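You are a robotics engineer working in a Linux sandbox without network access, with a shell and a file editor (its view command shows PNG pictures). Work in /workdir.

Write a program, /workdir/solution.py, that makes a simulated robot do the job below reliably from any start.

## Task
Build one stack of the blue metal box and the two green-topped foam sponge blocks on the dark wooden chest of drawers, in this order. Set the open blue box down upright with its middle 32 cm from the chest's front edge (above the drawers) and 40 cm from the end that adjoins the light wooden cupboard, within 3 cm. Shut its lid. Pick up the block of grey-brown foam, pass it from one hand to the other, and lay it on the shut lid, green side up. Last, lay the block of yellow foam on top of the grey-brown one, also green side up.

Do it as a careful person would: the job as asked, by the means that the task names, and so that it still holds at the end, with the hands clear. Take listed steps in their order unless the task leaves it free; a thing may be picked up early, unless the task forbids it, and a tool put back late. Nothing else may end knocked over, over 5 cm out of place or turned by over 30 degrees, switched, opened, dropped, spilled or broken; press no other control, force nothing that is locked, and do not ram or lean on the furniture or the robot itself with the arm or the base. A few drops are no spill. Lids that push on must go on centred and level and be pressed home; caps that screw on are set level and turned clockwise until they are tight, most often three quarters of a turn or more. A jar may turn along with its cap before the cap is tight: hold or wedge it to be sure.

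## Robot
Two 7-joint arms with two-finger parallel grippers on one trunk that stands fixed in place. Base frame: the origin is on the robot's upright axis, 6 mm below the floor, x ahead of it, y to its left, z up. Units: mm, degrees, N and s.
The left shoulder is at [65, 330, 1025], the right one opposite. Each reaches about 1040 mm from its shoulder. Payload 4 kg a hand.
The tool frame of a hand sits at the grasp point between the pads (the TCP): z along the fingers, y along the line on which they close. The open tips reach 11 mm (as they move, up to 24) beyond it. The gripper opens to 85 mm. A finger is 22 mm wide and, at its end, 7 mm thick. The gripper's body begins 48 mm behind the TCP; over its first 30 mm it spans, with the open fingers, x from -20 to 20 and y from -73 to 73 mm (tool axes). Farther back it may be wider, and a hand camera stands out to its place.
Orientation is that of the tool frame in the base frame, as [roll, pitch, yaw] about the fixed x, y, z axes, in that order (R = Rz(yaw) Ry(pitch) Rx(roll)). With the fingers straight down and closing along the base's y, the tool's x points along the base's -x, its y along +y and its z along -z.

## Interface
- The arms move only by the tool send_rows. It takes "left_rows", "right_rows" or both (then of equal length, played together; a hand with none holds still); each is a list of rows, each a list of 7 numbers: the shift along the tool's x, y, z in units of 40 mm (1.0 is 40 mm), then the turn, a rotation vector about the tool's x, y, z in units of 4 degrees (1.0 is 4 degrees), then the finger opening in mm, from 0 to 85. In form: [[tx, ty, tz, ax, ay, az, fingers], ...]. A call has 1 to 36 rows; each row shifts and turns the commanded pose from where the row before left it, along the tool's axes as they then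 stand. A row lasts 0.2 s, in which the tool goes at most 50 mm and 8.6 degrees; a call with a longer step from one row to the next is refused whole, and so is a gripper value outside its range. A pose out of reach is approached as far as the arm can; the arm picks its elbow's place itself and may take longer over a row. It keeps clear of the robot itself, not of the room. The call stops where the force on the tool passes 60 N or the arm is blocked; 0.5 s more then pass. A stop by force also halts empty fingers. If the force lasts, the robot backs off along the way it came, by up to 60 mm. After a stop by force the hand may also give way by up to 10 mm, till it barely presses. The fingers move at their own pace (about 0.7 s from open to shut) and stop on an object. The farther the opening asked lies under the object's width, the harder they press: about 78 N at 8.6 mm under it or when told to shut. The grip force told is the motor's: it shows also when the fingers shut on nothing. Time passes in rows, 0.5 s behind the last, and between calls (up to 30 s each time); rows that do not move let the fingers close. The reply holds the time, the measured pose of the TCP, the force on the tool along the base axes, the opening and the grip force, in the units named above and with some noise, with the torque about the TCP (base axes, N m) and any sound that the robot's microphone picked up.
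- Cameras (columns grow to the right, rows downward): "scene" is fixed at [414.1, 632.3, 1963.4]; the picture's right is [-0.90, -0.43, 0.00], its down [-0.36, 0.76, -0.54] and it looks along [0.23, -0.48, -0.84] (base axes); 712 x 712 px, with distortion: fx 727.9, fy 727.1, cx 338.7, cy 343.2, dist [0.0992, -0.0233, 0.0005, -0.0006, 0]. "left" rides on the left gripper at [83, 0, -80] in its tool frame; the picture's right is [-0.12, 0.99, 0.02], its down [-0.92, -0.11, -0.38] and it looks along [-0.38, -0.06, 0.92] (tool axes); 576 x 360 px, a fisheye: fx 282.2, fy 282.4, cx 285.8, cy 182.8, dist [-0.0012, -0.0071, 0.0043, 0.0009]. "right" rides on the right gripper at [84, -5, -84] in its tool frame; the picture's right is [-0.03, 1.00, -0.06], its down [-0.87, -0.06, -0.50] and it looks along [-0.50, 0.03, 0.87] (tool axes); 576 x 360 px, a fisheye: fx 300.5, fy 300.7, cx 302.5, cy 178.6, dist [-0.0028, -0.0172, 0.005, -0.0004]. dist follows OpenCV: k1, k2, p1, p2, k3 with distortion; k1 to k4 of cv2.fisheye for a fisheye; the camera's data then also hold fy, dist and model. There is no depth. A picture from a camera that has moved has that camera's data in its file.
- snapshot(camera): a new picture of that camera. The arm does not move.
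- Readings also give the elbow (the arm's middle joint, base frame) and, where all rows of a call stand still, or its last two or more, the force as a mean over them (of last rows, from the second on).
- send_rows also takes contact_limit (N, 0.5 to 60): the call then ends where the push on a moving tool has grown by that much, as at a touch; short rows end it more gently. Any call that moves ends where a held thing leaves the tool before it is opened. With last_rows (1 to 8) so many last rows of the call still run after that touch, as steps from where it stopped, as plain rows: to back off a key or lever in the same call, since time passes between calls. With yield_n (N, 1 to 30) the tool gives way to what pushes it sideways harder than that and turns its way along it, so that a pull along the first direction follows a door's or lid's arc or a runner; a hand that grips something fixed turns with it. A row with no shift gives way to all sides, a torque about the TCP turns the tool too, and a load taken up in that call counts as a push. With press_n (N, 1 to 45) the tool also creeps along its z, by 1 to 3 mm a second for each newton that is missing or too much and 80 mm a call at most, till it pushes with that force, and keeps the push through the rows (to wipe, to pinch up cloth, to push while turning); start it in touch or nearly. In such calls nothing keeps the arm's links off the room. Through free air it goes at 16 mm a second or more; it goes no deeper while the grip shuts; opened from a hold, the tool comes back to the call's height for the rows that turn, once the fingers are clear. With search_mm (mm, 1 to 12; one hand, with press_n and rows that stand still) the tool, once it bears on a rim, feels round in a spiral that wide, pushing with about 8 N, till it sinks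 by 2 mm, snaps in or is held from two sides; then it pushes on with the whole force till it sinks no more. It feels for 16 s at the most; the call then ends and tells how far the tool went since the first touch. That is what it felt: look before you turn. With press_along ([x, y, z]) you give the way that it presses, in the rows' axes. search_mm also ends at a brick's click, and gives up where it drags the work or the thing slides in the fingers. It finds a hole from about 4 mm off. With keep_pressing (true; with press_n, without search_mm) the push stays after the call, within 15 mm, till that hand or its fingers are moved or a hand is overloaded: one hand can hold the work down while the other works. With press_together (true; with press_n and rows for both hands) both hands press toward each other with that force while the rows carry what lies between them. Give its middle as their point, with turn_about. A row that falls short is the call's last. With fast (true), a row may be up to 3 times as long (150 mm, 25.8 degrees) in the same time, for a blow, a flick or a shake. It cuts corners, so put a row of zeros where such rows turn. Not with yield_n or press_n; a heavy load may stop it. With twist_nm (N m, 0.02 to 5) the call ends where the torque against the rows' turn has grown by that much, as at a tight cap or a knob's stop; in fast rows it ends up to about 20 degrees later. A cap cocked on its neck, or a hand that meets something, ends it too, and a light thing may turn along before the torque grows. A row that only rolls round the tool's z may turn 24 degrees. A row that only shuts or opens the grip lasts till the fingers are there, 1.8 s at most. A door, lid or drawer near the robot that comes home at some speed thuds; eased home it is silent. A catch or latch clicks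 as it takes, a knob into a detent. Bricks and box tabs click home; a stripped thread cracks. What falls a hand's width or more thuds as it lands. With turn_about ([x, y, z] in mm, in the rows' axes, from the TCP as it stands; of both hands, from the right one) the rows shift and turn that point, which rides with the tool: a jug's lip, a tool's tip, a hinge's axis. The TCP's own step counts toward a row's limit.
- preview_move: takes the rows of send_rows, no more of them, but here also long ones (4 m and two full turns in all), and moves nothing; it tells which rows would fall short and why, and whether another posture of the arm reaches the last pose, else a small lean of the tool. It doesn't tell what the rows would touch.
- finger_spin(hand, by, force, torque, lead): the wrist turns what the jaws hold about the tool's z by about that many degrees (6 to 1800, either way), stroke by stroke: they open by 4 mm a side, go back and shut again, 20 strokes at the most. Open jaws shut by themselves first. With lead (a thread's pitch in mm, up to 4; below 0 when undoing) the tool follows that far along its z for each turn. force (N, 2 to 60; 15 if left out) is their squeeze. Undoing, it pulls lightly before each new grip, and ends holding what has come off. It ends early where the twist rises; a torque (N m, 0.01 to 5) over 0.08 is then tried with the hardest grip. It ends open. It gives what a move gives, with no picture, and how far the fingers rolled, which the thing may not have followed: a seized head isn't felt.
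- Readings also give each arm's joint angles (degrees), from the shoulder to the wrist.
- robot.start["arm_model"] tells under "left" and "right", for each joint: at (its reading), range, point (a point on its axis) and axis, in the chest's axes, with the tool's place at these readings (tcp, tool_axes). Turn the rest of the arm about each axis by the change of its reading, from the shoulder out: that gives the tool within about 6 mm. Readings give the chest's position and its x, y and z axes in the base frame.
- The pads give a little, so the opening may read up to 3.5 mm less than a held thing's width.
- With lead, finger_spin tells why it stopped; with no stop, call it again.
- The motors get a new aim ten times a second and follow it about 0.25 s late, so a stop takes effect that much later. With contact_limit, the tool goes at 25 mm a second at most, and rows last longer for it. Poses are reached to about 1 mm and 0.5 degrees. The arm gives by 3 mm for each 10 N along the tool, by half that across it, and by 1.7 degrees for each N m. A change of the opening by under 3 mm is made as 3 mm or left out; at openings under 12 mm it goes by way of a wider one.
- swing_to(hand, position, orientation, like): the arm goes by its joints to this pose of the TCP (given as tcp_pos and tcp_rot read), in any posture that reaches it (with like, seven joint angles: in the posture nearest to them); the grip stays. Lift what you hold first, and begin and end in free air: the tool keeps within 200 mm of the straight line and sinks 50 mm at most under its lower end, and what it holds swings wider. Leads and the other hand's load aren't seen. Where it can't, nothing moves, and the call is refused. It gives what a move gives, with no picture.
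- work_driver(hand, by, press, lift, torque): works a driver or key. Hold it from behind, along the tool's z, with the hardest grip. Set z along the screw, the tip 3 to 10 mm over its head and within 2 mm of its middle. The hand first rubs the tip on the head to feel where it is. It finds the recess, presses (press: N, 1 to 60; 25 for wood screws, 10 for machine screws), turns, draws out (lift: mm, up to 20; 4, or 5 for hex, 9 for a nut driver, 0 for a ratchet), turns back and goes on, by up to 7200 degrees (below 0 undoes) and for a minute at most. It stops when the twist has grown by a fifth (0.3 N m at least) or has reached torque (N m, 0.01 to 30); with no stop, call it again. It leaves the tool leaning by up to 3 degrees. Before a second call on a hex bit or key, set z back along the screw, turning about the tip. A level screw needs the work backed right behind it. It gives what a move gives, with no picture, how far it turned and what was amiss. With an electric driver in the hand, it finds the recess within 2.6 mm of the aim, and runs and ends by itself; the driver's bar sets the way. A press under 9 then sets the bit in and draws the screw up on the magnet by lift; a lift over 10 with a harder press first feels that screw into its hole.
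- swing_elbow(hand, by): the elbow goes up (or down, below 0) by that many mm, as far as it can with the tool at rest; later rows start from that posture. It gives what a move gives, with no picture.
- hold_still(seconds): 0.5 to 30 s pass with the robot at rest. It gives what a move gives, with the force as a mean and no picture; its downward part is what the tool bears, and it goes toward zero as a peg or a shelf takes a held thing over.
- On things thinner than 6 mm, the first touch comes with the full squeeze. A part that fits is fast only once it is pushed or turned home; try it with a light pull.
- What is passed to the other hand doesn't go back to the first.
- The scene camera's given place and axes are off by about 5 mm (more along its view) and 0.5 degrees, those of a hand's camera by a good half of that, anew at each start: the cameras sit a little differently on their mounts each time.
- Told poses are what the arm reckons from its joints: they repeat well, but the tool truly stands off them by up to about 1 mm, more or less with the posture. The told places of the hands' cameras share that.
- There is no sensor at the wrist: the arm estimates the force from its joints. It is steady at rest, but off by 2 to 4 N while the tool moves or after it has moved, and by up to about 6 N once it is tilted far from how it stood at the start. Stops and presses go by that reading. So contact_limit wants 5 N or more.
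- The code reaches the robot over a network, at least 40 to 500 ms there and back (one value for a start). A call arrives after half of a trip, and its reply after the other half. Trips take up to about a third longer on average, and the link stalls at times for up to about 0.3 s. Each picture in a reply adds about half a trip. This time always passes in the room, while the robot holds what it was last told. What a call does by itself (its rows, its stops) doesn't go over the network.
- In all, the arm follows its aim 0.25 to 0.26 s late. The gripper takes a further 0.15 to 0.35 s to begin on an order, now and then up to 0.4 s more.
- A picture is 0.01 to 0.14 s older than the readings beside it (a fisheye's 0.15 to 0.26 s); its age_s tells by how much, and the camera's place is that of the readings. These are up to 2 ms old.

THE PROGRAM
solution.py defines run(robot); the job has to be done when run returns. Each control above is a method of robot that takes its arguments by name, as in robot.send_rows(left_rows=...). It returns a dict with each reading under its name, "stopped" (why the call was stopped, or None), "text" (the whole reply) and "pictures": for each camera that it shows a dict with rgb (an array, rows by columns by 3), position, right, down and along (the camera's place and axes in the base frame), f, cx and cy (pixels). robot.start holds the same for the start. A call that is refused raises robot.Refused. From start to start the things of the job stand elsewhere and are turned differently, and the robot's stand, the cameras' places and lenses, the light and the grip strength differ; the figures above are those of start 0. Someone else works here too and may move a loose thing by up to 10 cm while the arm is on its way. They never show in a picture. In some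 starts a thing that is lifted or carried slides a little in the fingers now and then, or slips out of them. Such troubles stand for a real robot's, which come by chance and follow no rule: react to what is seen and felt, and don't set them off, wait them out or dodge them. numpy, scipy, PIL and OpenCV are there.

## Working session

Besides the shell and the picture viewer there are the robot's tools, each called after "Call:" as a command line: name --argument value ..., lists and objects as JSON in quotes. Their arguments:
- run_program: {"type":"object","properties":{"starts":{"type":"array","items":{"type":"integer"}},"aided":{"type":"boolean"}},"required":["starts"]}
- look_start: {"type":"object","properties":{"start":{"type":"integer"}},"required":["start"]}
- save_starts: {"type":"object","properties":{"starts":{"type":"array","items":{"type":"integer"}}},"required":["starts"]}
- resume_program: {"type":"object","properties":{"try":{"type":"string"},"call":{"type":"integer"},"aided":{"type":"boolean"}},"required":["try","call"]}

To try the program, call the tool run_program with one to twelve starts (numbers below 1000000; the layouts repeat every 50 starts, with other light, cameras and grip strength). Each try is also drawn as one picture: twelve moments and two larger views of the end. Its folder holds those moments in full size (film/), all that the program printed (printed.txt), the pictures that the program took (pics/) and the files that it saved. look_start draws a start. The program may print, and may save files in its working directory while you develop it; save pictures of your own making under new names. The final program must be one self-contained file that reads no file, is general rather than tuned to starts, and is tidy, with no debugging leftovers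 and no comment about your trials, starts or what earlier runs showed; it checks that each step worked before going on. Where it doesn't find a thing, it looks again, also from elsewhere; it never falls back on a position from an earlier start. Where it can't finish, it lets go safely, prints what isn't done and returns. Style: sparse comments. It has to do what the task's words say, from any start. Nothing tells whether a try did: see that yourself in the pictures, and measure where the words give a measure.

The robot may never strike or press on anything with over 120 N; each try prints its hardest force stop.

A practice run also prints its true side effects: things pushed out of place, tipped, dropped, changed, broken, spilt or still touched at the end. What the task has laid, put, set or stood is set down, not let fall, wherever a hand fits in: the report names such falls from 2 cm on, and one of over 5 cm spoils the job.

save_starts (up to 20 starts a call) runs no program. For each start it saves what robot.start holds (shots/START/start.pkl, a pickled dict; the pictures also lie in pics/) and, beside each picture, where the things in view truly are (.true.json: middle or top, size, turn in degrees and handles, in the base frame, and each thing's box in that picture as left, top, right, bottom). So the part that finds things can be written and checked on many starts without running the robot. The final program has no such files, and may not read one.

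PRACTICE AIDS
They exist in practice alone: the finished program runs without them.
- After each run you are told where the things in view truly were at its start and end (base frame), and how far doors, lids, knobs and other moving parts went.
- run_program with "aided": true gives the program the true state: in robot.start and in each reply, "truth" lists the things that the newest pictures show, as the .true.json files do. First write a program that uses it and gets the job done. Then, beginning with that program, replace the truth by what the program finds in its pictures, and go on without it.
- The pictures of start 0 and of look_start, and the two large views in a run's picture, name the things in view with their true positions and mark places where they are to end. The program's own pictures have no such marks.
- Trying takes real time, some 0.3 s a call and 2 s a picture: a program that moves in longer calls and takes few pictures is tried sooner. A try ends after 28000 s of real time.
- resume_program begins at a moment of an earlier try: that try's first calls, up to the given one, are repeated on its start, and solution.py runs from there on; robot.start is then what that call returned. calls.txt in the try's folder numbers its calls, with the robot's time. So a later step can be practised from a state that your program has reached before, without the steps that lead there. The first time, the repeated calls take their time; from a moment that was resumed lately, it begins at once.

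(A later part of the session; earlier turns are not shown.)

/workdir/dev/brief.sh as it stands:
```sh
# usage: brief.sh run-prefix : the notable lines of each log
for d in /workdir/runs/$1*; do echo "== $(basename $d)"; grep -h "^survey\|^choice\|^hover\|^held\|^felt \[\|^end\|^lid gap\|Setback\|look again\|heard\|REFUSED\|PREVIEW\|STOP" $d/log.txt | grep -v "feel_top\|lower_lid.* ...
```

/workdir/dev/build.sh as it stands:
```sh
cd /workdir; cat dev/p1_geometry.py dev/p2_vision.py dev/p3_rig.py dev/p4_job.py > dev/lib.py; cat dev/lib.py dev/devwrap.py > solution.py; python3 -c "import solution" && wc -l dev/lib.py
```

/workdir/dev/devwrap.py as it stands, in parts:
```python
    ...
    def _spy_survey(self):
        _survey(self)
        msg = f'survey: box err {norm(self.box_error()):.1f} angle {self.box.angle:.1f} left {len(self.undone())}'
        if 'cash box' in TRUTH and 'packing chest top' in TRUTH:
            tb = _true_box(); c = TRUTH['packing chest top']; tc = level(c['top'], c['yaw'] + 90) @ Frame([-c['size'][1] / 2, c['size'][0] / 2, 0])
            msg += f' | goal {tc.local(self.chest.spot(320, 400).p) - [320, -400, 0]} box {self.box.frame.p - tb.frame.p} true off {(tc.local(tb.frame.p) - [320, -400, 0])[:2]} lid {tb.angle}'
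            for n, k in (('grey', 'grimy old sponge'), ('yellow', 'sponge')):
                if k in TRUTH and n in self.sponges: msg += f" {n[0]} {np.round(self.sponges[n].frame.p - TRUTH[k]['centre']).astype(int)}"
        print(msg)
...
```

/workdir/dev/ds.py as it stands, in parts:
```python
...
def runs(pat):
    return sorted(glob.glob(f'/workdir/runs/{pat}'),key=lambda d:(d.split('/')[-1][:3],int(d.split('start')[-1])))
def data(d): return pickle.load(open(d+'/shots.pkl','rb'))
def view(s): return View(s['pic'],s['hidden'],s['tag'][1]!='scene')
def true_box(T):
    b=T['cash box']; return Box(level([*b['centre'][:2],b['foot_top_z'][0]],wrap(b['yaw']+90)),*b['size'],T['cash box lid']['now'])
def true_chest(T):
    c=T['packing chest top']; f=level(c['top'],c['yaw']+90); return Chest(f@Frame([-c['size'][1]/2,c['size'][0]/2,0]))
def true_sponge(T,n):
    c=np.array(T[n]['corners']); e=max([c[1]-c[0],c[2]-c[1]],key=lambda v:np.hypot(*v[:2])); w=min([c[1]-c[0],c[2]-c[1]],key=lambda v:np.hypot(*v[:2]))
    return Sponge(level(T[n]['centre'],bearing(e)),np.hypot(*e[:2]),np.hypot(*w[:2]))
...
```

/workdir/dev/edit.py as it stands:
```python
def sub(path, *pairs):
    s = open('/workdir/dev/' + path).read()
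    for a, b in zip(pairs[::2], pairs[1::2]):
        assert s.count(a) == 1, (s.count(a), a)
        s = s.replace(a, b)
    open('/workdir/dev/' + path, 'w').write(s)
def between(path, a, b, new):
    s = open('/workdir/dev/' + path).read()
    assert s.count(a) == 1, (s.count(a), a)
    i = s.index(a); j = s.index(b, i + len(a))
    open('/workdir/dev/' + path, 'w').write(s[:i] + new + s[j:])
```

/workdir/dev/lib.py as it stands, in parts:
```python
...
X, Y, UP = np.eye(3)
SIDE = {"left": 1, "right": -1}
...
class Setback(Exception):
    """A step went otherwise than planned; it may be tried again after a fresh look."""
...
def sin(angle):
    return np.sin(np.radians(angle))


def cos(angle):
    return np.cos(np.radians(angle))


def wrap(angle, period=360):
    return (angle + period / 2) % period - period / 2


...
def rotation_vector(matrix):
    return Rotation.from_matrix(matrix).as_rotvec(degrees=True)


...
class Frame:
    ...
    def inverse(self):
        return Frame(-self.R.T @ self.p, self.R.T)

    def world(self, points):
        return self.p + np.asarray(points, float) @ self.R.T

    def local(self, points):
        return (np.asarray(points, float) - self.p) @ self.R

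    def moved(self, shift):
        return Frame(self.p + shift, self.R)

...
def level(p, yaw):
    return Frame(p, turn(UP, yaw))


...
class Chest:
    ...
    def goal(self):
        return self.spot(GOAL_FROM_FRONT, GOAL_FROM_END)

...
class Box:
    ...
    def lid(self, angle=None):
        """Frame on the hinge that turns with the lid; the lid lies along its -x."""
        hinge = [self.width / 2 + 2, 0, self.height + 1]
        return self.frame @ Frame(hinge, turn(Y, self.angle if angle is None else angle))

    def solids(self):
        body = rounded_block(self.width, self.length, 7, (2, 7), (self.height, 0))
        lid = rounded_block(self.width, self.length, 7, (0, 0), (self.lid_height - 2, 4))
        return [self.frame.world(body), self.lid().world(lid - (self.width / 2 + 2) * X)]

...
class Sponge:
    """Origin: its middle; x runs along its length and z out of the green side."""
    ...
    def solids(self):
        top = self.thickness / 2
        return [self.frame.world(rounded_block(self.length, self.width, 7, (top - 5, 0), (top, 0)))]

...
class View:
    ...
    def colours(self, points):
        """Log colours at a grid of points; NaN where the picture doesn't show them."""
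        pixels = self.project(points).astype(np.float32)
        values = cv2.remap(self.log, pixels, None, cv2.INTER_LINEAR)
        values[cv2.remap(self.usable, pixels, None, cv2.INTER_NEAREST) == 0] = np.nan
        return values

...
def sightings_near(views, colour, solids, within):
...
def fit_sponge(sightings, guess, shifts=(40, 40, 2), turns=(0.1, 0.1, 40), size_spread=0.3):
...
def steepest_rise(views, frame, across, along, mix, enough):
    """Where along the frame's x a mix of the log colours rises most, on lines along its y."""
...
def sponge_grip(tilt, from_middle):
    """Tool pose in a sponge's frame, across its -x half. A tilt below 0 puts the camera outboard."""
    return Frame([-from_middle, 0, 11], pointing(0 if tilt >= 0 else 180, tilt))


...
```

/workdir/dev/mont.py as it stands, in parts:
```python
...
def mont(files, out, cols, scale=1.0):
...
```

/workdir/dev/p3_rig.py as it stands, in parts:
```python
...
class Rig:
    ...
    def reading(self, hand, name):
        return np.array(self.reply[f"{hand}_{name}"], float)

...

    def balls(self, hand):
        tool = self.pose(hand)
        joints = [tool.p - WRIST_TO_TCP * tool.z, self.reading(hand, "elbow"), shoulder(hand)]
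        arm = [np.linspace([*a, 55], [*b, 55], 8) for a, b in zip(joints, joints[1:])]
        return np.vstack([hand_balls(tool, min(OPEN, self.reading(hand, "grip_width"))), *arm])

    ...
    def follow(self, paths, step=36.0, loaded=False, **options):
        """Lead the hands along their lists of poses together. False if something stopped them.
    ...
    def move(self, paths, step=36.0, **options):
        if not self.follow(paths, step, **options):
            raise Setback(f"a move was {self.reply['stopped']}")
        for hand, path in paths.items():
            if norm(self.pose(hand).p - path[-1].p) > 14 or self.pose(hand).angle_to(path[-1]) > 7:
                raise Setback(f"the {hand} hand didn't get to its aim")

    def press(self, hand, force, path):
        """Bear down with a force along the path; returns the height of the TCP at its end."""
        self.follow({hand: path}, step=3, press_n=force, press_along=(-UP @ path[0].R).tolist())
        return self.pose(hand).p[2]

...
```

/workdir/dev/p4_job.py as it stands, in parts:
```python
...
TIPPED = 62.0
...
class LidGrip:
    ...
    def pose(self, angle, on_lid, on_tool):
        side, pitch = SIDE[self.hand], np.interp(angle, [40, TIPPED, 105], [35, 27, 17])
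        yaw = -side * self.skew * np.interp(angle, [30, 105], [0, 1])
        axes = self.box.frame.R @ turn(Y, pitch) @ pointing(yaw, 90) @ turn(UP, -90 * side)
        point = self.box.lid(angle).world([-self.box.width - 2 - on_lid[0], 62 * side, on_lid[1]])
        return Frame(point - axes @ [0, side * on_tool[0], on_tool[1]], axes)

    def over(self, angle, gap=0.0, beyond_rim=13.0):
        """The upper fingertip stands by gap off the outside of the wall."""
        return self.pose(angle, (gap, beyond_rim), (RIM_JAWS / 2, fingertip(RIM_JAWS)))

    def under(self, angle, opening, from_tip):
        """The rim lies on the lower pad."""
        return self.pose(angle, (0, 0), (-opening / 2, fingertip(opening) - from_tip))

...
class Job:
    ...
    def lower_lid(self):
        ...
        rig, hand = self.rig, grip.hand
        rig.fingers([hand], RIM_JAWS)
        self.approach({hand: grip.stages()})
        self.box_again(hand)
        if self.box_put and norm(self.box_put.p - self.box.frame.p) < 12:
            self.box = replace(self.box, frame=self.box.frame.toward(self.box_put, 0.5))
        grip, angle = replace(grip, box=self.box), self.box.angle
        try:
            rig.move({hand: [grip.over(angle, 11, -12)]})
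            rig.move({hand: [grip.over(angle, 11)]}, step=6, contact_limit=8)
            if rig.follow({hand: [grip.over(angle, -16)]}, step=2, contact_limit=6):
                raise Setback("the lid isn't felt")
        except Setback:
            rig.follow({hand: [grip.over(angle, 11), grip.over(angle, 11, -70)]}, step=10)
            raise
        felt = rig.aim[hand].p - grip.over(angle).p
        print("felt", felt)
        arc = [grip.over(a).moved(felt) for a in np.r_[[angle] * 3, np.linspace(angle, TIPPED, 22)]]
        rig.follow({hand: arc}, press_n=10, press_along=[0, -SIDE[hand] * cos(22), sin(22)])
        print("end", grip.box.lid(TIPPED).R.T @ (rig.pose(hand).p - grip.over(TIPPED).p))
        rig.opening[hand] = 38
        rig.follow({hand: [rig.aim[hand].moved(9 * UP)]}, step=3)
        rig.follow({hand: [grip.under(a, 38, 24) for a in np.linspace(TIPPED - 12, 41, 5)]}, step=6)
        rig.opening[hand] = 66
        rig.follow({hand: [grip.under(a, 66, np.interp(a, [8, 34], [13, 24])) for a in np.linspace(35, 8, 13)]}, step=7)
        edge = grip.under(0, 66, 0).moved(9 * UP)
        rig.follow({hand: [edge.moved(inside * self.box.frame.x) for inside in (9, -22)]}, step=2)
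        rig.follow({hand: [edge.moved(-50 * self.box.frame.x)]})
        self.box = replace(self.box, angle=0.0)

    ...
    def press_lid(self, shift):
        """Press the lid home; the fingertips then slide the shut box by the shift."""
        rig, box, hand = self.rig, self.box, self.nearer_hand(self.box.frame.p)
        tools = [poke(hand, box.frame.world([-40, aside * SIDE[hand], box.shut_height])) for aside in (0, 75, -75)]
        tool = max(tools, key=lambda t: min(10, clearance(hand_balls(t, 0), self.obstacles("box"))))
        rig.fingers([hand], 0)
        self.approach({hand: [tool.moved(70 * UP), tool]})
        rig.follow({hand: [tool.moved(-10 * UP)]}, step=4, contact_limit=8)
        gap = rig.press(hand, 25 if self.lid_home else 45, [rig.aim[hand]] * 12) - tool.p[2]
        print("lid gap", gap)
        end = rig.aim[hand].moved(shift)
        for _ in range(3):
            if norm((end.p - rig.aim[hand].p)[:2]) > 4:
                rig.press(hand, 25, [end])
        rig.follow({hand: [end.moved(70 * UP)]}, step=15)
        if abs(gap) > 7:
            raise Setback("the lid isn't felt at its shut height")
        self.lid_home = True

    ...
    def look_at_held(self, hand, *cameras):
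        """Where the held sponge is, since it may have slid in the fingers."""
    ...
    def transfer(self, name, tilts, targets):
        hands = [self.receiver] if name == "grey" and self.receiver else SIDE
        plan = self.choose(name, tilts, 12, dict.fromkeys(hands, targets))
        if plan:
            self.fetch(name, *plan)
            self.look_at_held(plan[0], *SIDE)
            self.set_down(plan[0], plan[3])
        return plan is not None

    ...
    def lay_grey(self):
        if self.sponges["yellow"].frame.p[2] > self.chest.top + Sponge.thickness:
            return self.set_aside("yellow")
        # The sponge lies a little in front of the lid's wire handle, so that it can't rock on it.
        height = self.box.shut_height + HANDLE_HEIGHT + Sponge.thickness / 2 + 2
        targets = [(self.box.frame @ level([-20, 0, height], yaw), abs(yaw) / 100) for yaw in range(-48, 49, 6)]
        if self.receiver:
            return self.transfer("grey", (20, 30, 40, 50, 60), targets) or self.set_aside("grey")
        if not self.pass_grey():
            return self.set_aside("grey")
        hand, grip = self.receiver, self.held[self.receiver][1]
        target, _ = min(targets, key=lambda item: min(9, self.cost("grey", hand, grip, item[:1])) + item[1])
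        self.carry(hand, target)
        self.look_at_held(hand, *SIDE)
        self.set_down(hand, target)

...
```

```bash
cd /workdir/dev && cat mont.py && python3 - <<'E'
from ds import *
ims=[]
for d in ['014_start3','014_start18']:
    D=data('/workdir/runs/'+d)
    for s in D['shots']:
        if 'look_at_held' in s['tag'][2] and 'transfer' not in s['tag'][2]:
            ims.append(np.asarray(s['pic']['rgb'])[...,::-1].astype(np.uint8).copy())
            t=s['truth']['grimy old sponge']; print(d,s['tag'],t['centre'],t.get('tilt'),t.get('foot_top_z'),{h:p[0] for h,p in s['pose'].items()})
rows=[np.hstack(ims[i:i+2]) for i in range(0,8,2)]
cv2.imwrite('/workdir/view/held14.png',np.vstack(rows))
print(t)
E
```

```text
import sys, cv2, numpy as np
def mont(files, out, cols, scale=1.0):
    ims=[]
    for f in files:
        im=cv2.imread(f) if isinstance(f,str) else f
        if scale!=1: im=cv2.resize(im,None,fx=scale,fy=scale,interpolation=cv2.INTER_AREA if scale<1 else cv2.INTER_CUBIC)
        if isinstance(f,str): cv2.putText(im,f[-34:],(4,14),0,0.45,(0,255,255),1)
        ims.append(im)
    h=max(i.shape[0] for i in ims); w=max(i.shape[1] for i in ims)
    rows=(len(ims)+cols-1)//cols
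    M=np.zeros((rows*h,cols*w,3),np.uint8)
    for k,i in enumerate(ims): M[k//cols*h:k//cols*h+i.shape[0],k%cols*w:k%cols*w+i.shape[1]]=i
    cv2.imwrite(out,M)
if __name__=='__main__':
    mont(sys.argv[4:],sys.argv[1],int(sys.argv[2]),float(sys.argv[3]))
014_start3 (78, 'left', 'look_at_held<pass_grey') [653.0, -4.0, 917.0] None None {'left': array([ 639.4,  109.8, 1021.3]), 'right': array([656.3, -29. , 935.3])}
014_start3 (79, 'right', 'look_at_held<pass_grey') [653.0, -4.0, 917.0] None None {'left': array([ 639.4,  109.8, 1021.3]), 'right': array([656.3, -29. , 935.3])}
014_start3 (89, 'left', 'look_at_held<lay_grey') [888.0, 45.0, 982.0] None None {'left': array([859. ,  41. , 996.9]), 'right': array([ 490.1, -249.8, 1244. ])}
014_start3 (90, 'right', 'look_at_held<lay_grey') [888.0, 45.0, 982.0] None None {'left': array([859. ,  41. , 996.9]), 'right': array([ 490.1, -249.8, 1244. ])}
014_start18 (94, 'right', 'look_at_held<pass_grey') [642.0, -85.0, 918.0] None None {'left': array([644. , -57. , 934.5]), 'right': array([ 629. , -195. , 1019.9])}
014_start18 (95, 'left', 'look_at_held<pass_grey') [642.0, -85.0, 918.0] None None {'left': array([644. , -57. , 934.5]), 'right': array([ 629. , -195. , 1019.9])}
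014_start18 (105, 'left', 'look_at_held<lay_grey') [835.0, -202.0, 980.0] None None {'left': array([ 437.3,  193.7, 1243.7]), 'right': array([ 803.5, -200.9,  995.2])}
014_start18 (106, 'right', 'look_at_held<lay_grey') [835.0, -202.0, 980.0] None None {'left': array([ 437.3,  193.7, 1243.7]), 'right': array([ 803.5, -200.9,  995.2])}
{'name': 'grimy old sponge', 'centre': [835.0, -202.0, 980.0], 'corners': [[882.0, -173.0, 974.0], [795.0, -170.0, 967.0], [793.0, -231.0, 964.0], [879.0, -234.0, 973.0]], 'top_z': 1002.0}
```

View /workdir/view/held14.png

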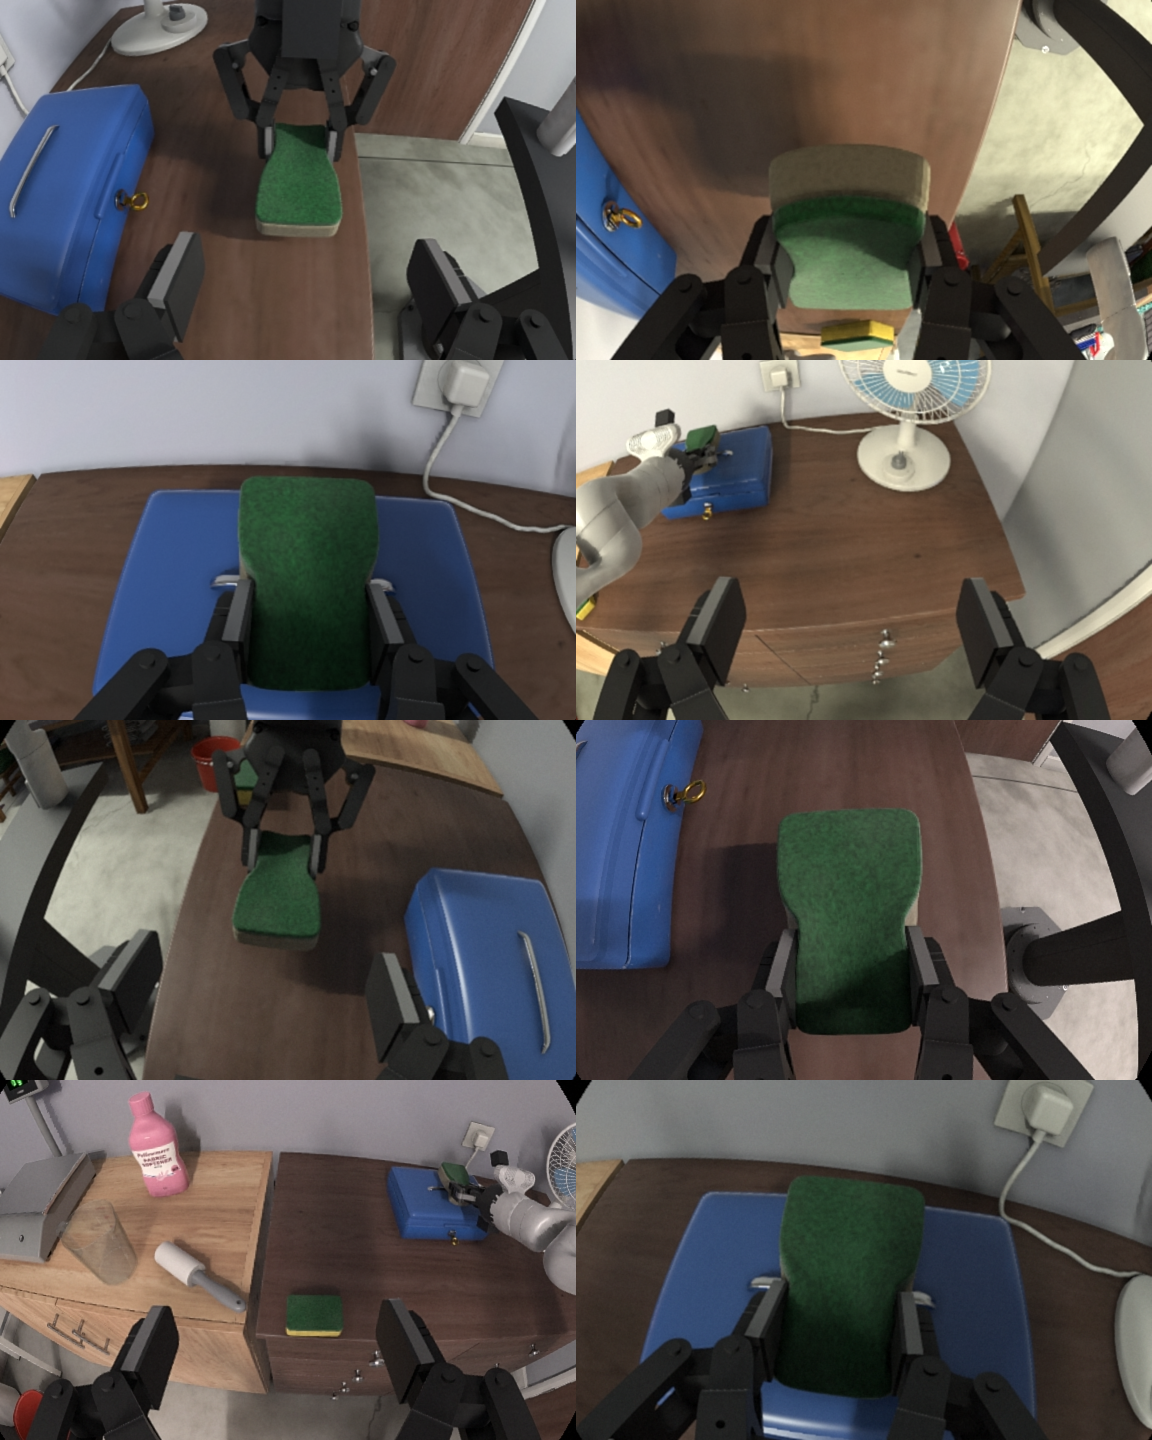

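```bash
cd /workdir/dev && cat > endstate.py <<'E'
from ds import *
for d in runs(sys.argv[1]+'*'):
    D=data(d); T=D['shots'][-1]['truth']
    if 'cash box' not in T: continue
    b=true_box(T); c=true_chest(T); o=[d.split('/')[-1],'box off',(c.frame.local(b.frame.p)-[320,-400,0])[:2],'yaw %.0f'%(b.frame.yaw-c.frame.yaw),'shut %.1f'%b.shut_height]
    for n in ('grimy old sponge','sponge'):
        k=b.frame.local(np.array(T[n]['corners'])); k=k[np.argsort(k[:,0])]
        o+=[n[0],b.frame.local(T[n]['centre']),np.round(k[:,2]).astype(int)]
    print(*o)
E
python3 endstate.py 014; python3 - <<'E'
from edit import *
sub('p4_job.py','''            self.look_at_held(plan[0], *SIDE)
''','','''        self.look_at_held(hand, *SIDE)
''','')
between('p4_job.py','''        try:
            rig.move({hand: [grip.over(angle, 11, -12)]})''','        rig.follow({hand: [grip.under(a, 38, 24)','''        along = np.array([0, -SIDE[hand] * cos(22), sin(22)])
        try:
            rig.move({hand: [grip.over(angle, 11, -12)]})
            rig.move({hand: [grip.over(angle, 11)]}, step=6, contact_limit=8)
            idle = rig.push(hand, along)
            if rig.follow({hand: [grip.over(angle, -16)]}, step=2, contact_limit=6):
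                raise Setback("the lid isn't felt")
        except Setback:
            rig.follow({hand: [grip.over(angle, 11), grip.over(angle, 11, -70)]}, step=10)
            raise
        felt = rig.aim[hand].p - grip.over(angle).p
        print("felt", felt, idle)
        # Past upright the push has a level share that would shift the box, so it is eased there.
        for angles, force in ((np.r_[[angle] * 3, np.linspace(angle, 82, 12)], 9), (np.linspace(82, TIPPED, 12), 5)):
            arc = [grip.over(a).moved(felt) for a in angles]
            rig.follow({hand: arc}, loaded=True, press_n=max(1.0, force + idle), press_along=along.tolist())
            print("end", grip.box.lid(angles[-1]).R.T @ (rig.pose(hand).p - arc[-1].p), rig.push(hand, along))
        rig.opening[hand] = 38
        rig.follow({hand: [rig.aim[hand].moved(8 * UP)]}, step=3)
''')
sub('p3_rig.py','''    def balls(self, hand):''','''    def push(self, hand, along):
        """The force that the hand reads as its push along a direction in the tool's axes."""
        return float(-self.reading(hand, "force") @ self.pose(hand).R @ along)

    def balls(self, hand):''')
sub('p4_job.py','rig.press(hand, 25, [end])','rig.press(hand, 16, [end])','25 if self.lid_home else 45','16 if self.lid_home else 45')
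sub('p3_rig.py','self.follow({hand: path}, step=3, press_n=force','self.follow({hand: path}, step=2, press_n=force')
E
cd .. && sh dev/build.sh
```

```text
014_start3 box off [-1.9  4.8] yaw 0 shut 82.1 g [-20.    1.4 104. ] [111 111  97  97] s [-22.1   0.7 136. ] [143 143 130 130]
014_start4 box off [-2.7  5.8] yaw 1 shut 80.6 g [-14.2   2.  103. ] [109 109  96  97] s [-20.   -0.4 134. ] [140 140 128 128]
014_start10 box off [-3.8  5.9] yaw 0 shut 83.6 g [-14.9   1.3 106. ] [112 112 100 100] s [-12.2  -1.9 139. ] [145 145 133 133]
014_start18 box off [-6.   5.7] yaw 4 shut 82.1 g [-15.9  -4.6 105. ] [111 111  98  98] s [-14.9  -4.5 137. ] [143 143 131 131]
1262 dev/lib.py
```

Call:
run_program --starts '[18,6,15,23,25,31]' --aided true

```text
start 18: the program ran to its end; ended at 243 s after 115 calls; force stops 0; side effects: none; picture: runs/015_start18/film.png
truly, at the start (base frame, mm): cash box middle [802.0, 56.0, 889.0], turned -96.0 degrees; packing chest top top [778.0, -271.0, 863.0], turned -96.0 degrees; cash box lid middle [930.0, 42.0, 996.0], turned to 105.0 degrees (shut 0.0, open 105.0); grimy old sponge middle [628.0, -182.0, 879.0]; sponge middle [599.0, 132.0, 879.0]
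truly, at the end (base frame, mm): cash box middle [850.0, -202.0, 889.0], turned -97.0 degrees; packing chest top top [778.0, -271.0, 863.0], turned -96.0 degrees; cash box lid middle [847.0, -202.0, 939.0], turned to -0.0 degrees (shut 0.0, open 105.0); grimy old sponge middle [835.0, -204.0, 968.0]; sponge middle [837.0, -205.0, 1001.0]
truly, parts that move: cash box lid turns from 0 (shut) to 105 (open) degrees: 105 at the start, -0 to 105 on the way, -0 at the end; cash box lock turns from 0 (shut) to 90 (open) degrees: 0 at the start, 0 to 0 on the way, -0 at the end; desk fan vanes turns from 0 (shut) to 180 (open) degrees: 0 at the start, 0 to 0 on the way, 0 at the end; desk fan speed dial turns from 0 (shut) to 120 (open) degrees: 0 at the start, 0 to 0 on the way, 0 at the end; top left packing chest drawer slides from 0 (shut) to 413 (open) mm: 0 at the start, 0 to 0 on the way, 0 at the end; top right packing chest drawer slides from 0 (shut) to 413 (open) mm: 0 at the start, 0 to 0 on the way, 0 at the end; second left packing chest drawer slides from 0 (shut) to 413 (open) mm: 0 at the start, 0 to 0 on the way, 0 at the end; second right packing chest drawer slides from 0 (shut) to 413 (open) mm: 0 at the start, 0 to 0 on the way, 0 at the end
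Done: the stack stands at its place.

start 6: the program ran to its end; ended at 243 s after 115 calls; force stops 0; side effects: none; picture: runs/015_start6/film.png
truly, at the start (base frame, mm): cash box middle [794.0, 206.0, 896.0], turned -79.0 degrees; packing chest top top [841.0, -92.0, 870.0], turned -84.0 degrees; cash box lid middle [923.0, 230.0, 1005.0], turned to 105.0 degrees (shut 0.0, open 105.0); grimy old sponge middle [694.0, -235.0, 886.0]; sponge middle [602.0, 224.0, 886.0]
truly, at the end (base frame, mm): cash box middle [896.0, -4.0, 896.0], turned -84.0 degrees; packing chest top top [841.0, -92.0, 870.0], turned -84.0 degrees; cash box lid middle [893.0, -4.0, 946.0], turned to -0.0 degrees (shut 0.0, open 105.0); grimy old sponge middle [876.0, -10.0, 974.0]; sponge middle [879.0, -13.0, 1007.0]
truly, parts that move: cash box lid turns from 0 (shut) to 105 (open) degrees: 105 at the start, -0 to 105 on the way, -0 at the end; cash box lock turns from 0 (shut) to 90 (open) degrees: 0 at the start, 0 to 0 on the way, -0 at the end; desk fan vanes turns from 0 (shut) to 180 (open) degrees: 0 at the start, 0 to 0 on the way, 0 at the end; desk fan speed dial turns from 0 (shut) to 120 (open) degrees: 0 at the start, 0 to 0 on the way, 0 at the end; top left packing chest drawer slides from 0 (shut) to 413 (open) mm: 0 at the start, 0 to 0 on the way, 0 at the end; top right packing chest drawer slides from 0 (shut) to 413 (open) mm: 0 at the start, 0 to 0 on the way, 0 at the end; second right packing chest drawer slides from 0 (shut) to 413 (open) mm: 0 at the start, 0 to 0 on the way, 0 at the end; second left packing chest drawer slides from 0 (shut) to 413 (open) mm: 0 at the start, 0 to 0 on the way, 0 at the end
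Done: the stack stands at its place.

start 15: the program ran to its end; ended at 280 s after 133 calls; force stops 0; side effects: none; picture: runs/015_start15/film.png
truly, at the start (base frame, mm): cash box middle [852.0, 171.0, 881.0], turned -83.0 degrees; packing chest top top [835.0, -142.0, 854.0], turned -89.0 degrees; cash box lid middle [981.0, 187.0, 988.0], turned to 105.0 degrees (shut 0.0, open 105.0); grimy old sponge middle [680.0, -336.0, 870.0]; sponge middle [667.0, 251.0, 870.0]
truly, at the end (base frame, mm): cash box middle [898.0, -55.0, 881.0], turned -89.0 degrees; packing chest top top [835.0, -142.0, 854.0], turned -89.0 degrees; cash box lid middle [895.0, -55.0, 932.0], turned to -0.0 degrees (shut 0.0, open 105.0); grimy old sponge middle [882.0, -50.0, 960.0]; sponge middle [884.0, -49.0, 993.0]
truly, parts that move: cash box lid turns from 0 (shut) to 105 (open) degrees: 105 at the start, -0 to 105 on the way, -0 at the end; cash box lock turns from 0 (shut) to 90 (open) degrees: -0 at the start, -0 to -0 on the way, -0 at the end; desk fan vanes turns from 0 (shut) to 180 (open) degrees: 0 at the start, 0 to 0 on the way, 0 at the end; desk fan speed dial turns from 0 (shut) to 120 (open) degrees: 0 at the start, 0 to 0 on the way, 0 at the end; top left packing chest drawer slides from 0 (shut) to 413 (open) mm: 0 at the start, 0 to 0 on the way, 0 at the end; top right packing chest drawer slides from 0 (shut) to 413 (open) mm: 0 at the start, 0 to 0 on the way, 0 at the end; second right packing chest drawer slides from 0 (shut) to 413 (open) mm: 0 at the start, 0 to 0 on the way, 0 at the end; second left packing chest drawer slides from 0 (shut) to 413 (open) mm: 0 at the start, 0 to 0 on the way, 0 at the end
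Done: the stack stands at its place.

start 23: the program ran to its end; ended at 245 s after 115 calls; force stops 0; side effects: none; picture: runs/015_start23/film.png
truly, at the start (base frame, mm): cash box middle [749.0, 186.0, 884.0], turned -105.0 degrees; packing chest top top [809.0, -122.0, 857.0], turned -86.0 degrees; cash box lid middle [875.0, 152.0, 992.0], turned to 105.0 degrees (shut 0.0, open 105.0); grimy old sponge middle [645.0, -141.0, 874.0]; sponge middle [557.0, 212.0, 874.0]
truly, at the end (base frame, mm): cash box middle [864.0, -39.0, 884.0], turned -85.0 degrees; packing chest top top [809.0, -122.0, 857.0], turned -86.0 degrees; cash box lid middle [862.0, -39.0, 935.0], turned to -0.0 degrees (shut 0.0, open 105.0); grimy old sponge middle [845.0, -39.0, 963.0]; sponge middle [855.0, -35.0, 997.0]
truly, parts that move: cash box lid turns from 0 (shut) to 105 (open) degrees: 105 at the start, -0 to 105 on the way, -0 at the end; cash box lock turns from 0 (shut) to 90 (open) degrees: -0 at the start, -0 to -0 on the way, -0 at the end; desk fan vanes turns from 0 (shut) to 180 (open) degrees: 0 at the start, 0 to 0 on the way, 0 at the end; desk fan speed dial turns from 0 (shut) to 120 (open) degrees: 0 at the start, 0 to 0 on the way, 0 at the end; top left packing chest drawer slides from 0 (shut) to 413 (open) mm: 0 at the start, 0 to 0 on the way, 0 at the end; top right packing chest drawer slides from 0 (shut) to 413 (open) mm: 0 at the start, 0 to 0 on the way, 0 at the end; second left packing chest drawer slides from 0 (shut) to 413 (open) mm: 0 at the start, 0 to 0 on the way, 0 at the end; second right packing chest drawer slides from 0 (shut) to 413 (open) mm: 0 at the start, 0 to 0 on the way, 0 at the end
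Done: the stack stands at its place.

start 25: the program ran to its end; ended at 244 s after 115 calls; force stops 0; side effects: none; picture: runs/015_start25/film.png
truly, at the start (base frame, mm): cash box middle [734.0, 130.0, 885.0], turned -107.0 degrees; packing chest top top [750.0, -191.0, 858.0], turned -92.0 degrees; cash box lid middle [856.0, 92.0, 991.0], turned to 105.0 degrees (shut 0.0, open 105.0); grimy old sponge middle [579.0, -389.0, 874.0]; sponge middle [562.0, 142.0, 874.0]; measuring jug middle [635.0, 619.0, 930.0], turned 55.0 degrees
truly, at the end (base frame, mm): cash box middle [814.0, -108.0, 885.0], turned -92.0 degrees; packing chest top top [750.0, -191.0, 858.0], turned -92.0 degrees; cash box lid middle [811.0, -108.0, 935.0], turned to -0.0 degrees (shut 0.0, open 105.0); grimy old sponge middle [796.0, -108.0, 963.0]; sponge middle [799.0, -103.0, 995.0]
truly, parts that move: cash box lid turns from 0 (shut) to 105 (open) degrees: 105 at the start, -0 to 105 on the way, -0 at the end; cash box lock turns from 0 (shut) to 90 (open) degrees: -0 at the start, -0 to -0 on the way, -0 at the end; desk fan vanes turns from 0 (shut) to 180 (open) degrees: 0 at the start, 0 to 0 on the way, 0 at the end; desk fan speed dial turns from 0 (shut) to 120 (open) degrees: 0 at the start, 0 to 0 on the way, 0 at the end; top left packing chest drawer slides from 0 (shut) to 413 (open) mm: 0 at the start, 0 to 0 on the way, 0 at the end; top right packing chest drawer slides from 0 (shut) to 413 (open) mm: 0 at the start, 0 to 0 on the way, 0 at the end; second left packing chest drawer slides from 0 (shut) to 413 (open) mm: 0 at the start, 0 to 0 on the way, 0 at the end; second right packing chest drawer slides from 0 (shut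) to 413 (open) mm: 0 at the start, 0 to 0 on the way, 0 at the end
Done: the stack stands at its place.

start 31: the program ran to its end; ended at 239 s after 115 calls; force stops 0; side effects: none; picture: runs/015_start31/film.png
truly, at the start (base frame, mm): cash box middle [717.0, 346.0, 902.0], turned -85.0 degrees; packing chest top top [743.0, 38.0, 874.0], turned -88.0 degrees; cash box lid middle [849.0, 357.0, 1012.0], turned to 105.0 degrees (shut 0.0, open 105.0); grimy old sponge middle [616.0, -283.0, 891.0]; sponge middle [512.0, 285.0, 891.0]
truly, at the end (base frame, mm): cash box middle [794.0, 130.0, 902.0], turned -88.0 degrees; packing chest top top [743.0, 38.0, 874.0], turned -88.0 degrees; cash box lid middle [792.0, 130.0, 953.0], turned to -0.0 degrees (shut 0.0, open 105.0); grimy old sponge middle [777.0, 133.0, 982.0]; sponge middle [773.0, 134.0, 1014.0]; desk fan vanes middle [798.0, -268.0, 1151.0], turned to 0.0 degrees (shut 0.0, open 180.0)
truly, parts that move: cash box lid turns from 0 (shut) to 105 (open) degrees: 105 at the start, -0 to 105 on the way, -0 at the end; desk fan vanes turns from 0 (shut) to 180 (open) degrees: 0 at the start, 0 to 0 on the way, 0 at the end; cash box lock turns from 0 (shut) to 90 (open) degrees: -0 at the start, -0 to -0 on the way, -0 at the end; desk fan speed dial turns from 0 (shut) to 120 (open) degrees: 0 at the start, 0 to 0 on the way, 0 at the end; top left packing chest drawer slides from 0 (shut) to 421 (open) mm: 0 at the start, 0 to 0 on the way, 0 at the end; top right packing chest drawer slides from 0 (shut) to 421 (open) mm: 0 at the start, 0 to 0 on the way, 0 at the end; second right packing chest drawer slides from 0 (shut) to 421 (open) mm: 0 at the start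, 0 to 0 on the way, 0 at the end; second left packing chest drawer slides from 0 (shut) to 421 (open) mm: 0 at the start, 0 to 0 on the way, 0 at the end
Done: the stack stands at its place.
```

```bash
cd /workdir
sh dev/brief.sh 015 | grep "^==\|^felt\|^end\|heard\|goal\|STOP\|Setb\|look" | sed 's/ | [lr] \[.*//; s/ true off.*//; s/err.*| goal/goal/' | tr '\n' ' ' | sed 's/==/\n/g'; echo; cd dev; python3 endstate.py 015
```

```text
 015_start15 goal [ 1.5 11.9 -0.5] box [-0.4 4.2 -0.5] felt [0.2 0.7 0.1] 1.27 end [ 3.2 -0.1 1.7] 11.21 end [ 1.7 -0.1 -0.3] 6.20 [57] lower_lid heard: click 
 015_start18 goal [-2.7 3. -1.5] box [-6. 2. -1.5] felt [ 0.2 -0.7 0.8] -6.41 end [3.8 1.1 0.6] 2.89 end [ 4.3 2. -2. ] -0.47 [57] lower_lid heard: click 
 015_start23 goal [-5. 8.1 -0.5] box [-4.4 1.4 -0.4] felt [ 1.3 -0.8 2.8] -0.87 end [6.1 0. 1.5] 8.00 end [ 7.7 -0. -1.6] -0.40 [57] lower_lid heard: click 
 015_start25 goal [-5.7 10.6 -1.1] box [-3.8 2.2 -1.1] felt [-0.6 -0.3 -0.2] 1.86 end [4.3 0.9 1.9] 11.33 end [ 5.2 1. -1.9] 5.17 [57] lower_lid heard: click 
 015_start31 goal [-2.7 8.5 -1. ] box [-1.9 0.8 -1. ] felt [0.3 0.2 1.8] 1.14 end [ 3.1 -0.3 0.2] 11.09 end [ 2.1 -0.9 -1.2] 4.98 [57] lower_lid heard: click 
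 015_start6 goal [-4.8 7.5 0.1] box [-2.6 -2.6 0.1] felt [-0.5 -0.6 3. ] -0.61 end [4.5 0.2 0.6] 7.13 end [ 5.5 0.7 -1.6] 1.57 [57] lower_lid heard: click 
015_start6 box off [-2.1  7.8] yaw 0 shut 82.1 g [-20.5  -3.9 104. ] [111 111  97  97] s [-17.8  -7.2 137. ] [143 143 130 130]
015_start15 box off [-1.5 11.9] yaw 0 shut 83.6 g [-15.9   5.3 106. ] [112 112  99 100] s [-13.9   6.2 139. ] [145 145 132 133]
015_start18 box off [-1.6  2.1] yaw -1 shut 82.1 g [-14.6  -3.8 105. ] [111 111  98  99] s [-12.5  -4.6 138. ] [143 144 131 132]
015_start23 box off [-5.3  5. ] yaw 1 shut 83.6 g [-18.9   1.7 106. ] [112 112  99  99] s [ -8.6   4.8 140. ] [146 146 133 133]
015_start25 box off [-4.9 11.2] yaw 0 shut 82.1 g [-18.   -0.6 105. ] [111 111  98  98] s [-15.2   4.5 137. ] [144 144 131 131]
015_start31 box off [-6.8  7.2] yaw 0 shut 85.2 g [-16.9   3.6 108. ] [114 114 101 102] s [-20.8   4.7 140. ] [146 147 134 134]
```

```bash
cd /workdir/dev && cat > t5.py <<'E'
from ds import *
ims=[]
for d in runs('014*')+runs('015*'):
    D=data(d); S=[s for s in D['shots'] if 'measure_chest' in s['tag'][2]]
    c=true_chest(S[-1]['truth']); v=view(S[2])
    a,b=np.meshgrid(np.arange(-30,60,0.5),np.arange(0,480,2.0))
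    pts=c.frame.world(np.stack([b,a,0*a],-1))
    im=np.nan_to_num(np.exp(v.colours(pts))-8).clip(0,255); im=(255*(im/255)**0.6).astype(np.uint8)[::-1,:,::-1].copy()
    im[::8,60]=(0,255,0)
    sideways=c.frame@level([0,0,0],90); along=np.arange(-440.,-25,4)
    _,cup=steepest_rise([v],sideways,np.arange(-200.,200),along,np.ones(3)/3,0.15)
    r,end=steepest_rise([v],sideways,cup+np.arange(-36.,-10),along,-np.array([1.,-1,0]),0.03)
    r2,end2=steepest_rise([v],sideways,cup+np.arange(-36.,-10),along,-np.ones(3)/3,0.1)
    print(d[-11:],'cam',c.frame.local(v.frame.p),'cup',cup,'red',end,round(r,2),'dark',end2,round(r2,2))
    ims.append(im)
mont(ims,'/workdir/view/ends.png',5,1.3)
E
python3 t5.py
```

```text
/014_start3 cam [102.2  -4.  417.5] cup 20.0 red 2.0 0.52 dark 0.0 0.26
/014_start4 cam [ 96.5  -1.4 412.8] cup 26.0 red 7.0 0.43 dark 5.0 0.31
014_start10 cam [102.9  -1.9 418. ] cup 26.0 red 7.0 0.37 dark 4.0 0.29
014_start18 cam [105.8  -7.5 408.2] cup 24.0 red 3.0 0.48 dark -12.0 -0.01
/015_start6 cam [103.3   2.7 412.6] cup 25.0 red 8.0 0.46 dark 7.0 0.37
015_start15 cam [106.1   3.2 411.6] cup 29.0 red 11.0 0.5 dark 10.0 0.32
015_start18 cam [105.7  -7.2 409.9] cup 24.0 red 3.0 0.49 dark -12.0 -0.01
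015_start23 cam [ 99.6  -0.7 411.6] cup 26.0 red 7.0 0.39 dark 6.0 0.18
015_start25 cam [100.    5.  410.8] cup 29.0 red 10.0 0.48 dark 10.0 0.42
015_start31 cam [104.   -0.1 416.4] cup 29.0 red 9.0 0.52 dark 9.0 0.23
```

View /workdir/view/ends.png

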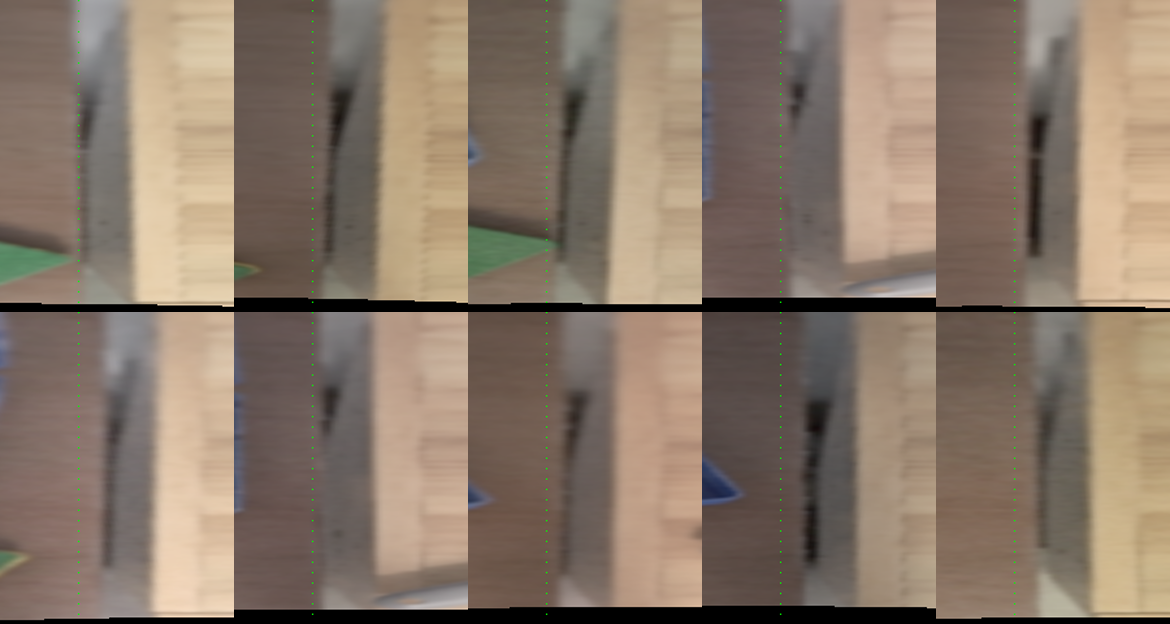

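Call:
look_start --start 15

```text
time: 0.0
left_tcp_pos: [349.6, 139.9, 1211.1]
left_tcp_rot: [-180.0, 0.1, 180.0]
left_force: [0.0, 0.0, 0.0]
left_ft_torque: [0.0, 0.0, 0.0]
left_grip_width: 85.3
left_gripper_force: 0.1
left_joint angles: [28.2, 5.8, -5.7, 70.1, 0.6, 104.1, 146.2]
left_elbow: [99.9, 314.9, 1443.2]
right_tcp_pos: [359.9, -109.0, 1238.9]
right_tcp_rot: [180.0, 0.0, 179.9]
right_force: [0.0, 0.0, 0.0]
right_ft_torque: [0.0, 0.0, 0.0]
right_grip_width: 85.3
right_gripper_force: 0.1
right_joint angles: [34.0, 10.8, -3.0, 58.7, 0.6, 110.5, 143.2]
right_elbow: [128.0, -291.0, 1437.9]
chest position: [0.1, -0.1, 1024.8]
chest axes: [[1.0, -0.0005, 0.0], [0.0005, 1.0, 0.0], [0.0, 0.0, 1.0]]
pictures: runs/016_start15/pics/000_scene.png, runs/016_start15/pics/000_right.png, runs/016_start15/pics/000_left.png
```

```bash
cd /workdir/dev && python3 - <<'E'
from ds import *
for d in runs('014*')+runs('015*'):
    T=data(d)['shots'][-1]['truth']; c=T['packing chest top']
    print(d[-11:], {k:v for k,v in c.items() if k in('size','top','yaw')}, true_chest(T).goal.p)
print(c)
E
```

```text
/014_start3 {'top': [848.0, -40.0, 863.0], 'size': [948.0, 508.0], 'yaw': -83.0} [904.5  41.5 863. ]
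/014_start4 {'top': [746.0, -215.0, 861.0], 'size': [948.0, 508.0], 'yaw': -95.0} [ 818.2 -147.   861. ]
014_start10 {'top': [835.0, -84.0, 859.0], 'size': [948.0, 508.0], 'yaw': -85.0} [894.3  -4.5 859. ]
014_start18 {'top': [778.0, -271.0, 863.0], 'size': [948.0, 508.0], 'yaw': -96.0} [ 851.4 -204.3  863. ]
/015_start6 {'top': [841.0, -92.0, 870.0], 'size': [948.0, 508.0], 'yaw': -84.0} [898.9 -11.5 870. ]
015_start15 {'top': [835.0, -142.0, 854.0], 'size': [948.0, 508.0], 'yaw': -89.0} [899.7 -66.9 854. ]
015_start18 {'top': [778.0, -271.0, 863.0], 'size': [948.0, 508.0], 'yaw': -96.0} [ 851.4 -204.3  863. ]
015_start23 {'top': [809.0, -122.0, 857.0], 'size': [948.0, 508.0], 'yaw': -86.0} [869.7 -43.6 857. ]
015_start25 {'top': [750.0, -191.0, 858.0], 'size': [948.0, 508.0], 'yaw': -92.0} [ 818.5 -119.3  858. ]
015_start31 {'top': [743.0, 38.0, 874.0], 'size': [966.0, 518.0], 'yaw': -88.0} [801.1 123.1 874. ]
{'name': 'packing chest top', 'top': [743.0, 38.0, 874.0], 'size': [966.0, 518.0], 'yaw': -88.0}
```

View /workdir/runs/016_start15/pics/000_scene.png

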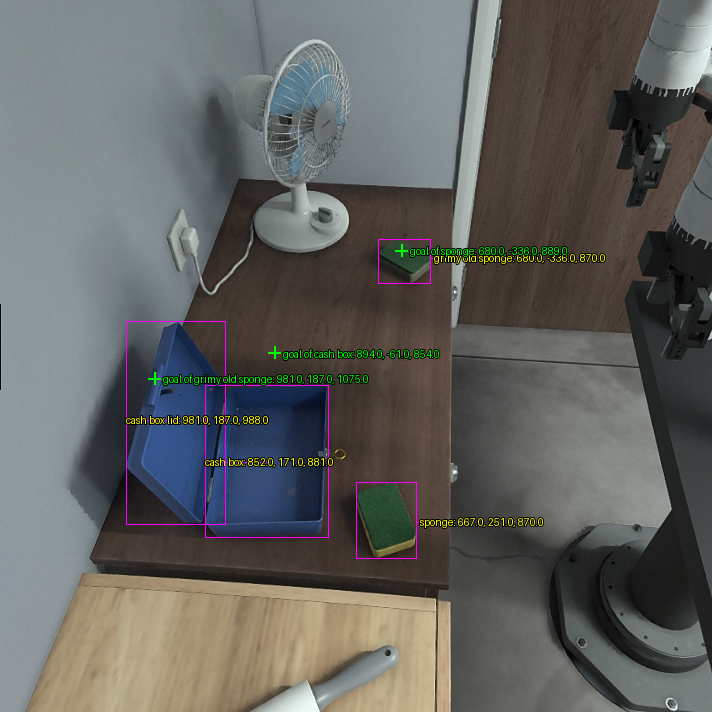

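```bash
cd /workdir/dev && sed -i "s|Frame(\[-c\['size'\]\[1\]/2,c\['size'\]\[0\]/2,0\])|Frame([-c['size'][1]/2-6,c['size'][0]/2+6,0])|" ds.py && sed -i "s|Frame(\[-c\['size'\]\[1\] / 2, c\['size'\]\[0\] / 2, 0\])|Frame([-c['size'][1] / 2 - 6, c['size'][0] / 2 + 6, 0])|" devwrap.py && grep -c -- "- 6\|-6," ds.py devwrap.py
cat > t6.py <<'E'
from ds import *
for d in runs('014*'):
    D=data(d); S=[s for s in D['shots'] if 'look_at_held' in s['tag'][2] and 'pass' not in s['tag'][2]]
    for s in S:
        h=s['tag'][1]; tool=Frame(*s['pose'][h])
        if tool.p[2]>1200: continue
        n='grimy old sponge' if 'lay_grey' in s['tag'][2] else 'sponge'
        tilt=np.degrees(np.arccos(-tool.z[2])); grip=sponge_grip(tilt,23 if n[0]=='g' else 12)
        known=Sponge(tool@grip.inverse()); v=view(s)
        out=[]
        for dx in (0,-25,25):
            k=replace(known,frame=known.frame.moved(dx*known.frame.x))
            seen,sc=fit_sponge(sightings_near([v],'green',k.solids(),25),k,(15,1,0.6),(0.3,0.6,2),0.2)
            out+=[known.frame.local(seen.frame.p),round(sc,2)]
        ts=true_sponge(s['truth'],n)
        print(d[-7:],n[0],round(tilt),'true',known.frame.local(ts.frame.p),round(wrap(ts.frame.yaw-known.frame.yaw,180)),'seen',*out,rotation_vector(known.frame.R.T@seen.frame.R))
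E
python3 t6.py
```

```text
ds.py:1
devwrap.py:1
_start3 g 60 true [ 6.3  0.3 -3.9] 1 seen [ 0.9 -0.7 -0.1] 0.69 [-0.  -0.7  0.1] 0.7 [ 4.9 -1.8 -0.1] 0.69 [ 0.1 -0.3  8.4]
_start3 s 60 true [ 7.1 -0.2 -7.1] -1 seen [ 7.2 -0.8 -0.3] 0.62 [ 6.2 -0.7 -0.6] 0.61 [ 6.5 -0.8 -0.2] 0.61 [ 0.  -0.   1.5]
_start4 g 60 true [ 9.1  0.  -0.9] 2 seen [-3.2 -0.   0.2] 0.88 [-6.3 -0.   0.5] 0.88 [-1.6 -0.   0.1] 0.88 [ 0.  -0.3  0.1]
_start4 s 0 true [-1.6  0.4 -5.5] -1 seen [ 1.4 -0.1 -0.3] 0.93 [-25.   0.  -0.] 0.0 [ 1.8 -0.  -0.3] 0.93 [0.  0.4 0.4]
_start4 s 30 true [ 0.6 -0.  -5.5] 0 seen [-3.2  0.1 -1. ] 0.76 [-2.5  0.1 -0.5] 0.75 [ 7.7  0.1 -1.1] 0.78 [0.  0.1 0. ]
start10 g 60 true [  3.8  -0.8 -11.3] -1 seen [ 3.8 -0.2 -0.3] 0.69 [ 4.6 -0.2 -0.5] 0.67 [ 3.  -0.2 -0.3] 0.67 [ 0.   0.  -1.1]
start10 s 0 true [-6.9  1.2 -5.4] 1 seen [ 2.1 -0.2  0.2] 0.96 [-25.   0.   0.] 0.0 [ 3.3 -0.2  0.2] 0.96 [ 0.  -0.   0.4]
start10 s 60 true [ 3.9 -0.3 -7.8] 0 seen [-0.5 -0.3 -0.1] 0.69 [-1.1 -0.3 -0.1] 0.69 [-0.4 -0.3 -0.1] 0.69 [ 0.  -0.   0.1]
start18 g 60 true [ 8.5 -0.2 -4.2] 0 seen [-4.6  0.4  0.2] 0.74 [-7.5  0.3  0.5] 0.75 [-2.9  0.4  0.1] 0.74 [-0.  -0.4 -1.3]
start18 s 40 true [ 7.6 -0.4 -5.9] -1 seen [ 4.5  0.3 -0. ] 0.78 [ 5.9  0.3 -0. ] 0.75 [ 4.5  0.3 -0.1] 0.76 [-0.   0.1 -0. ]
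```

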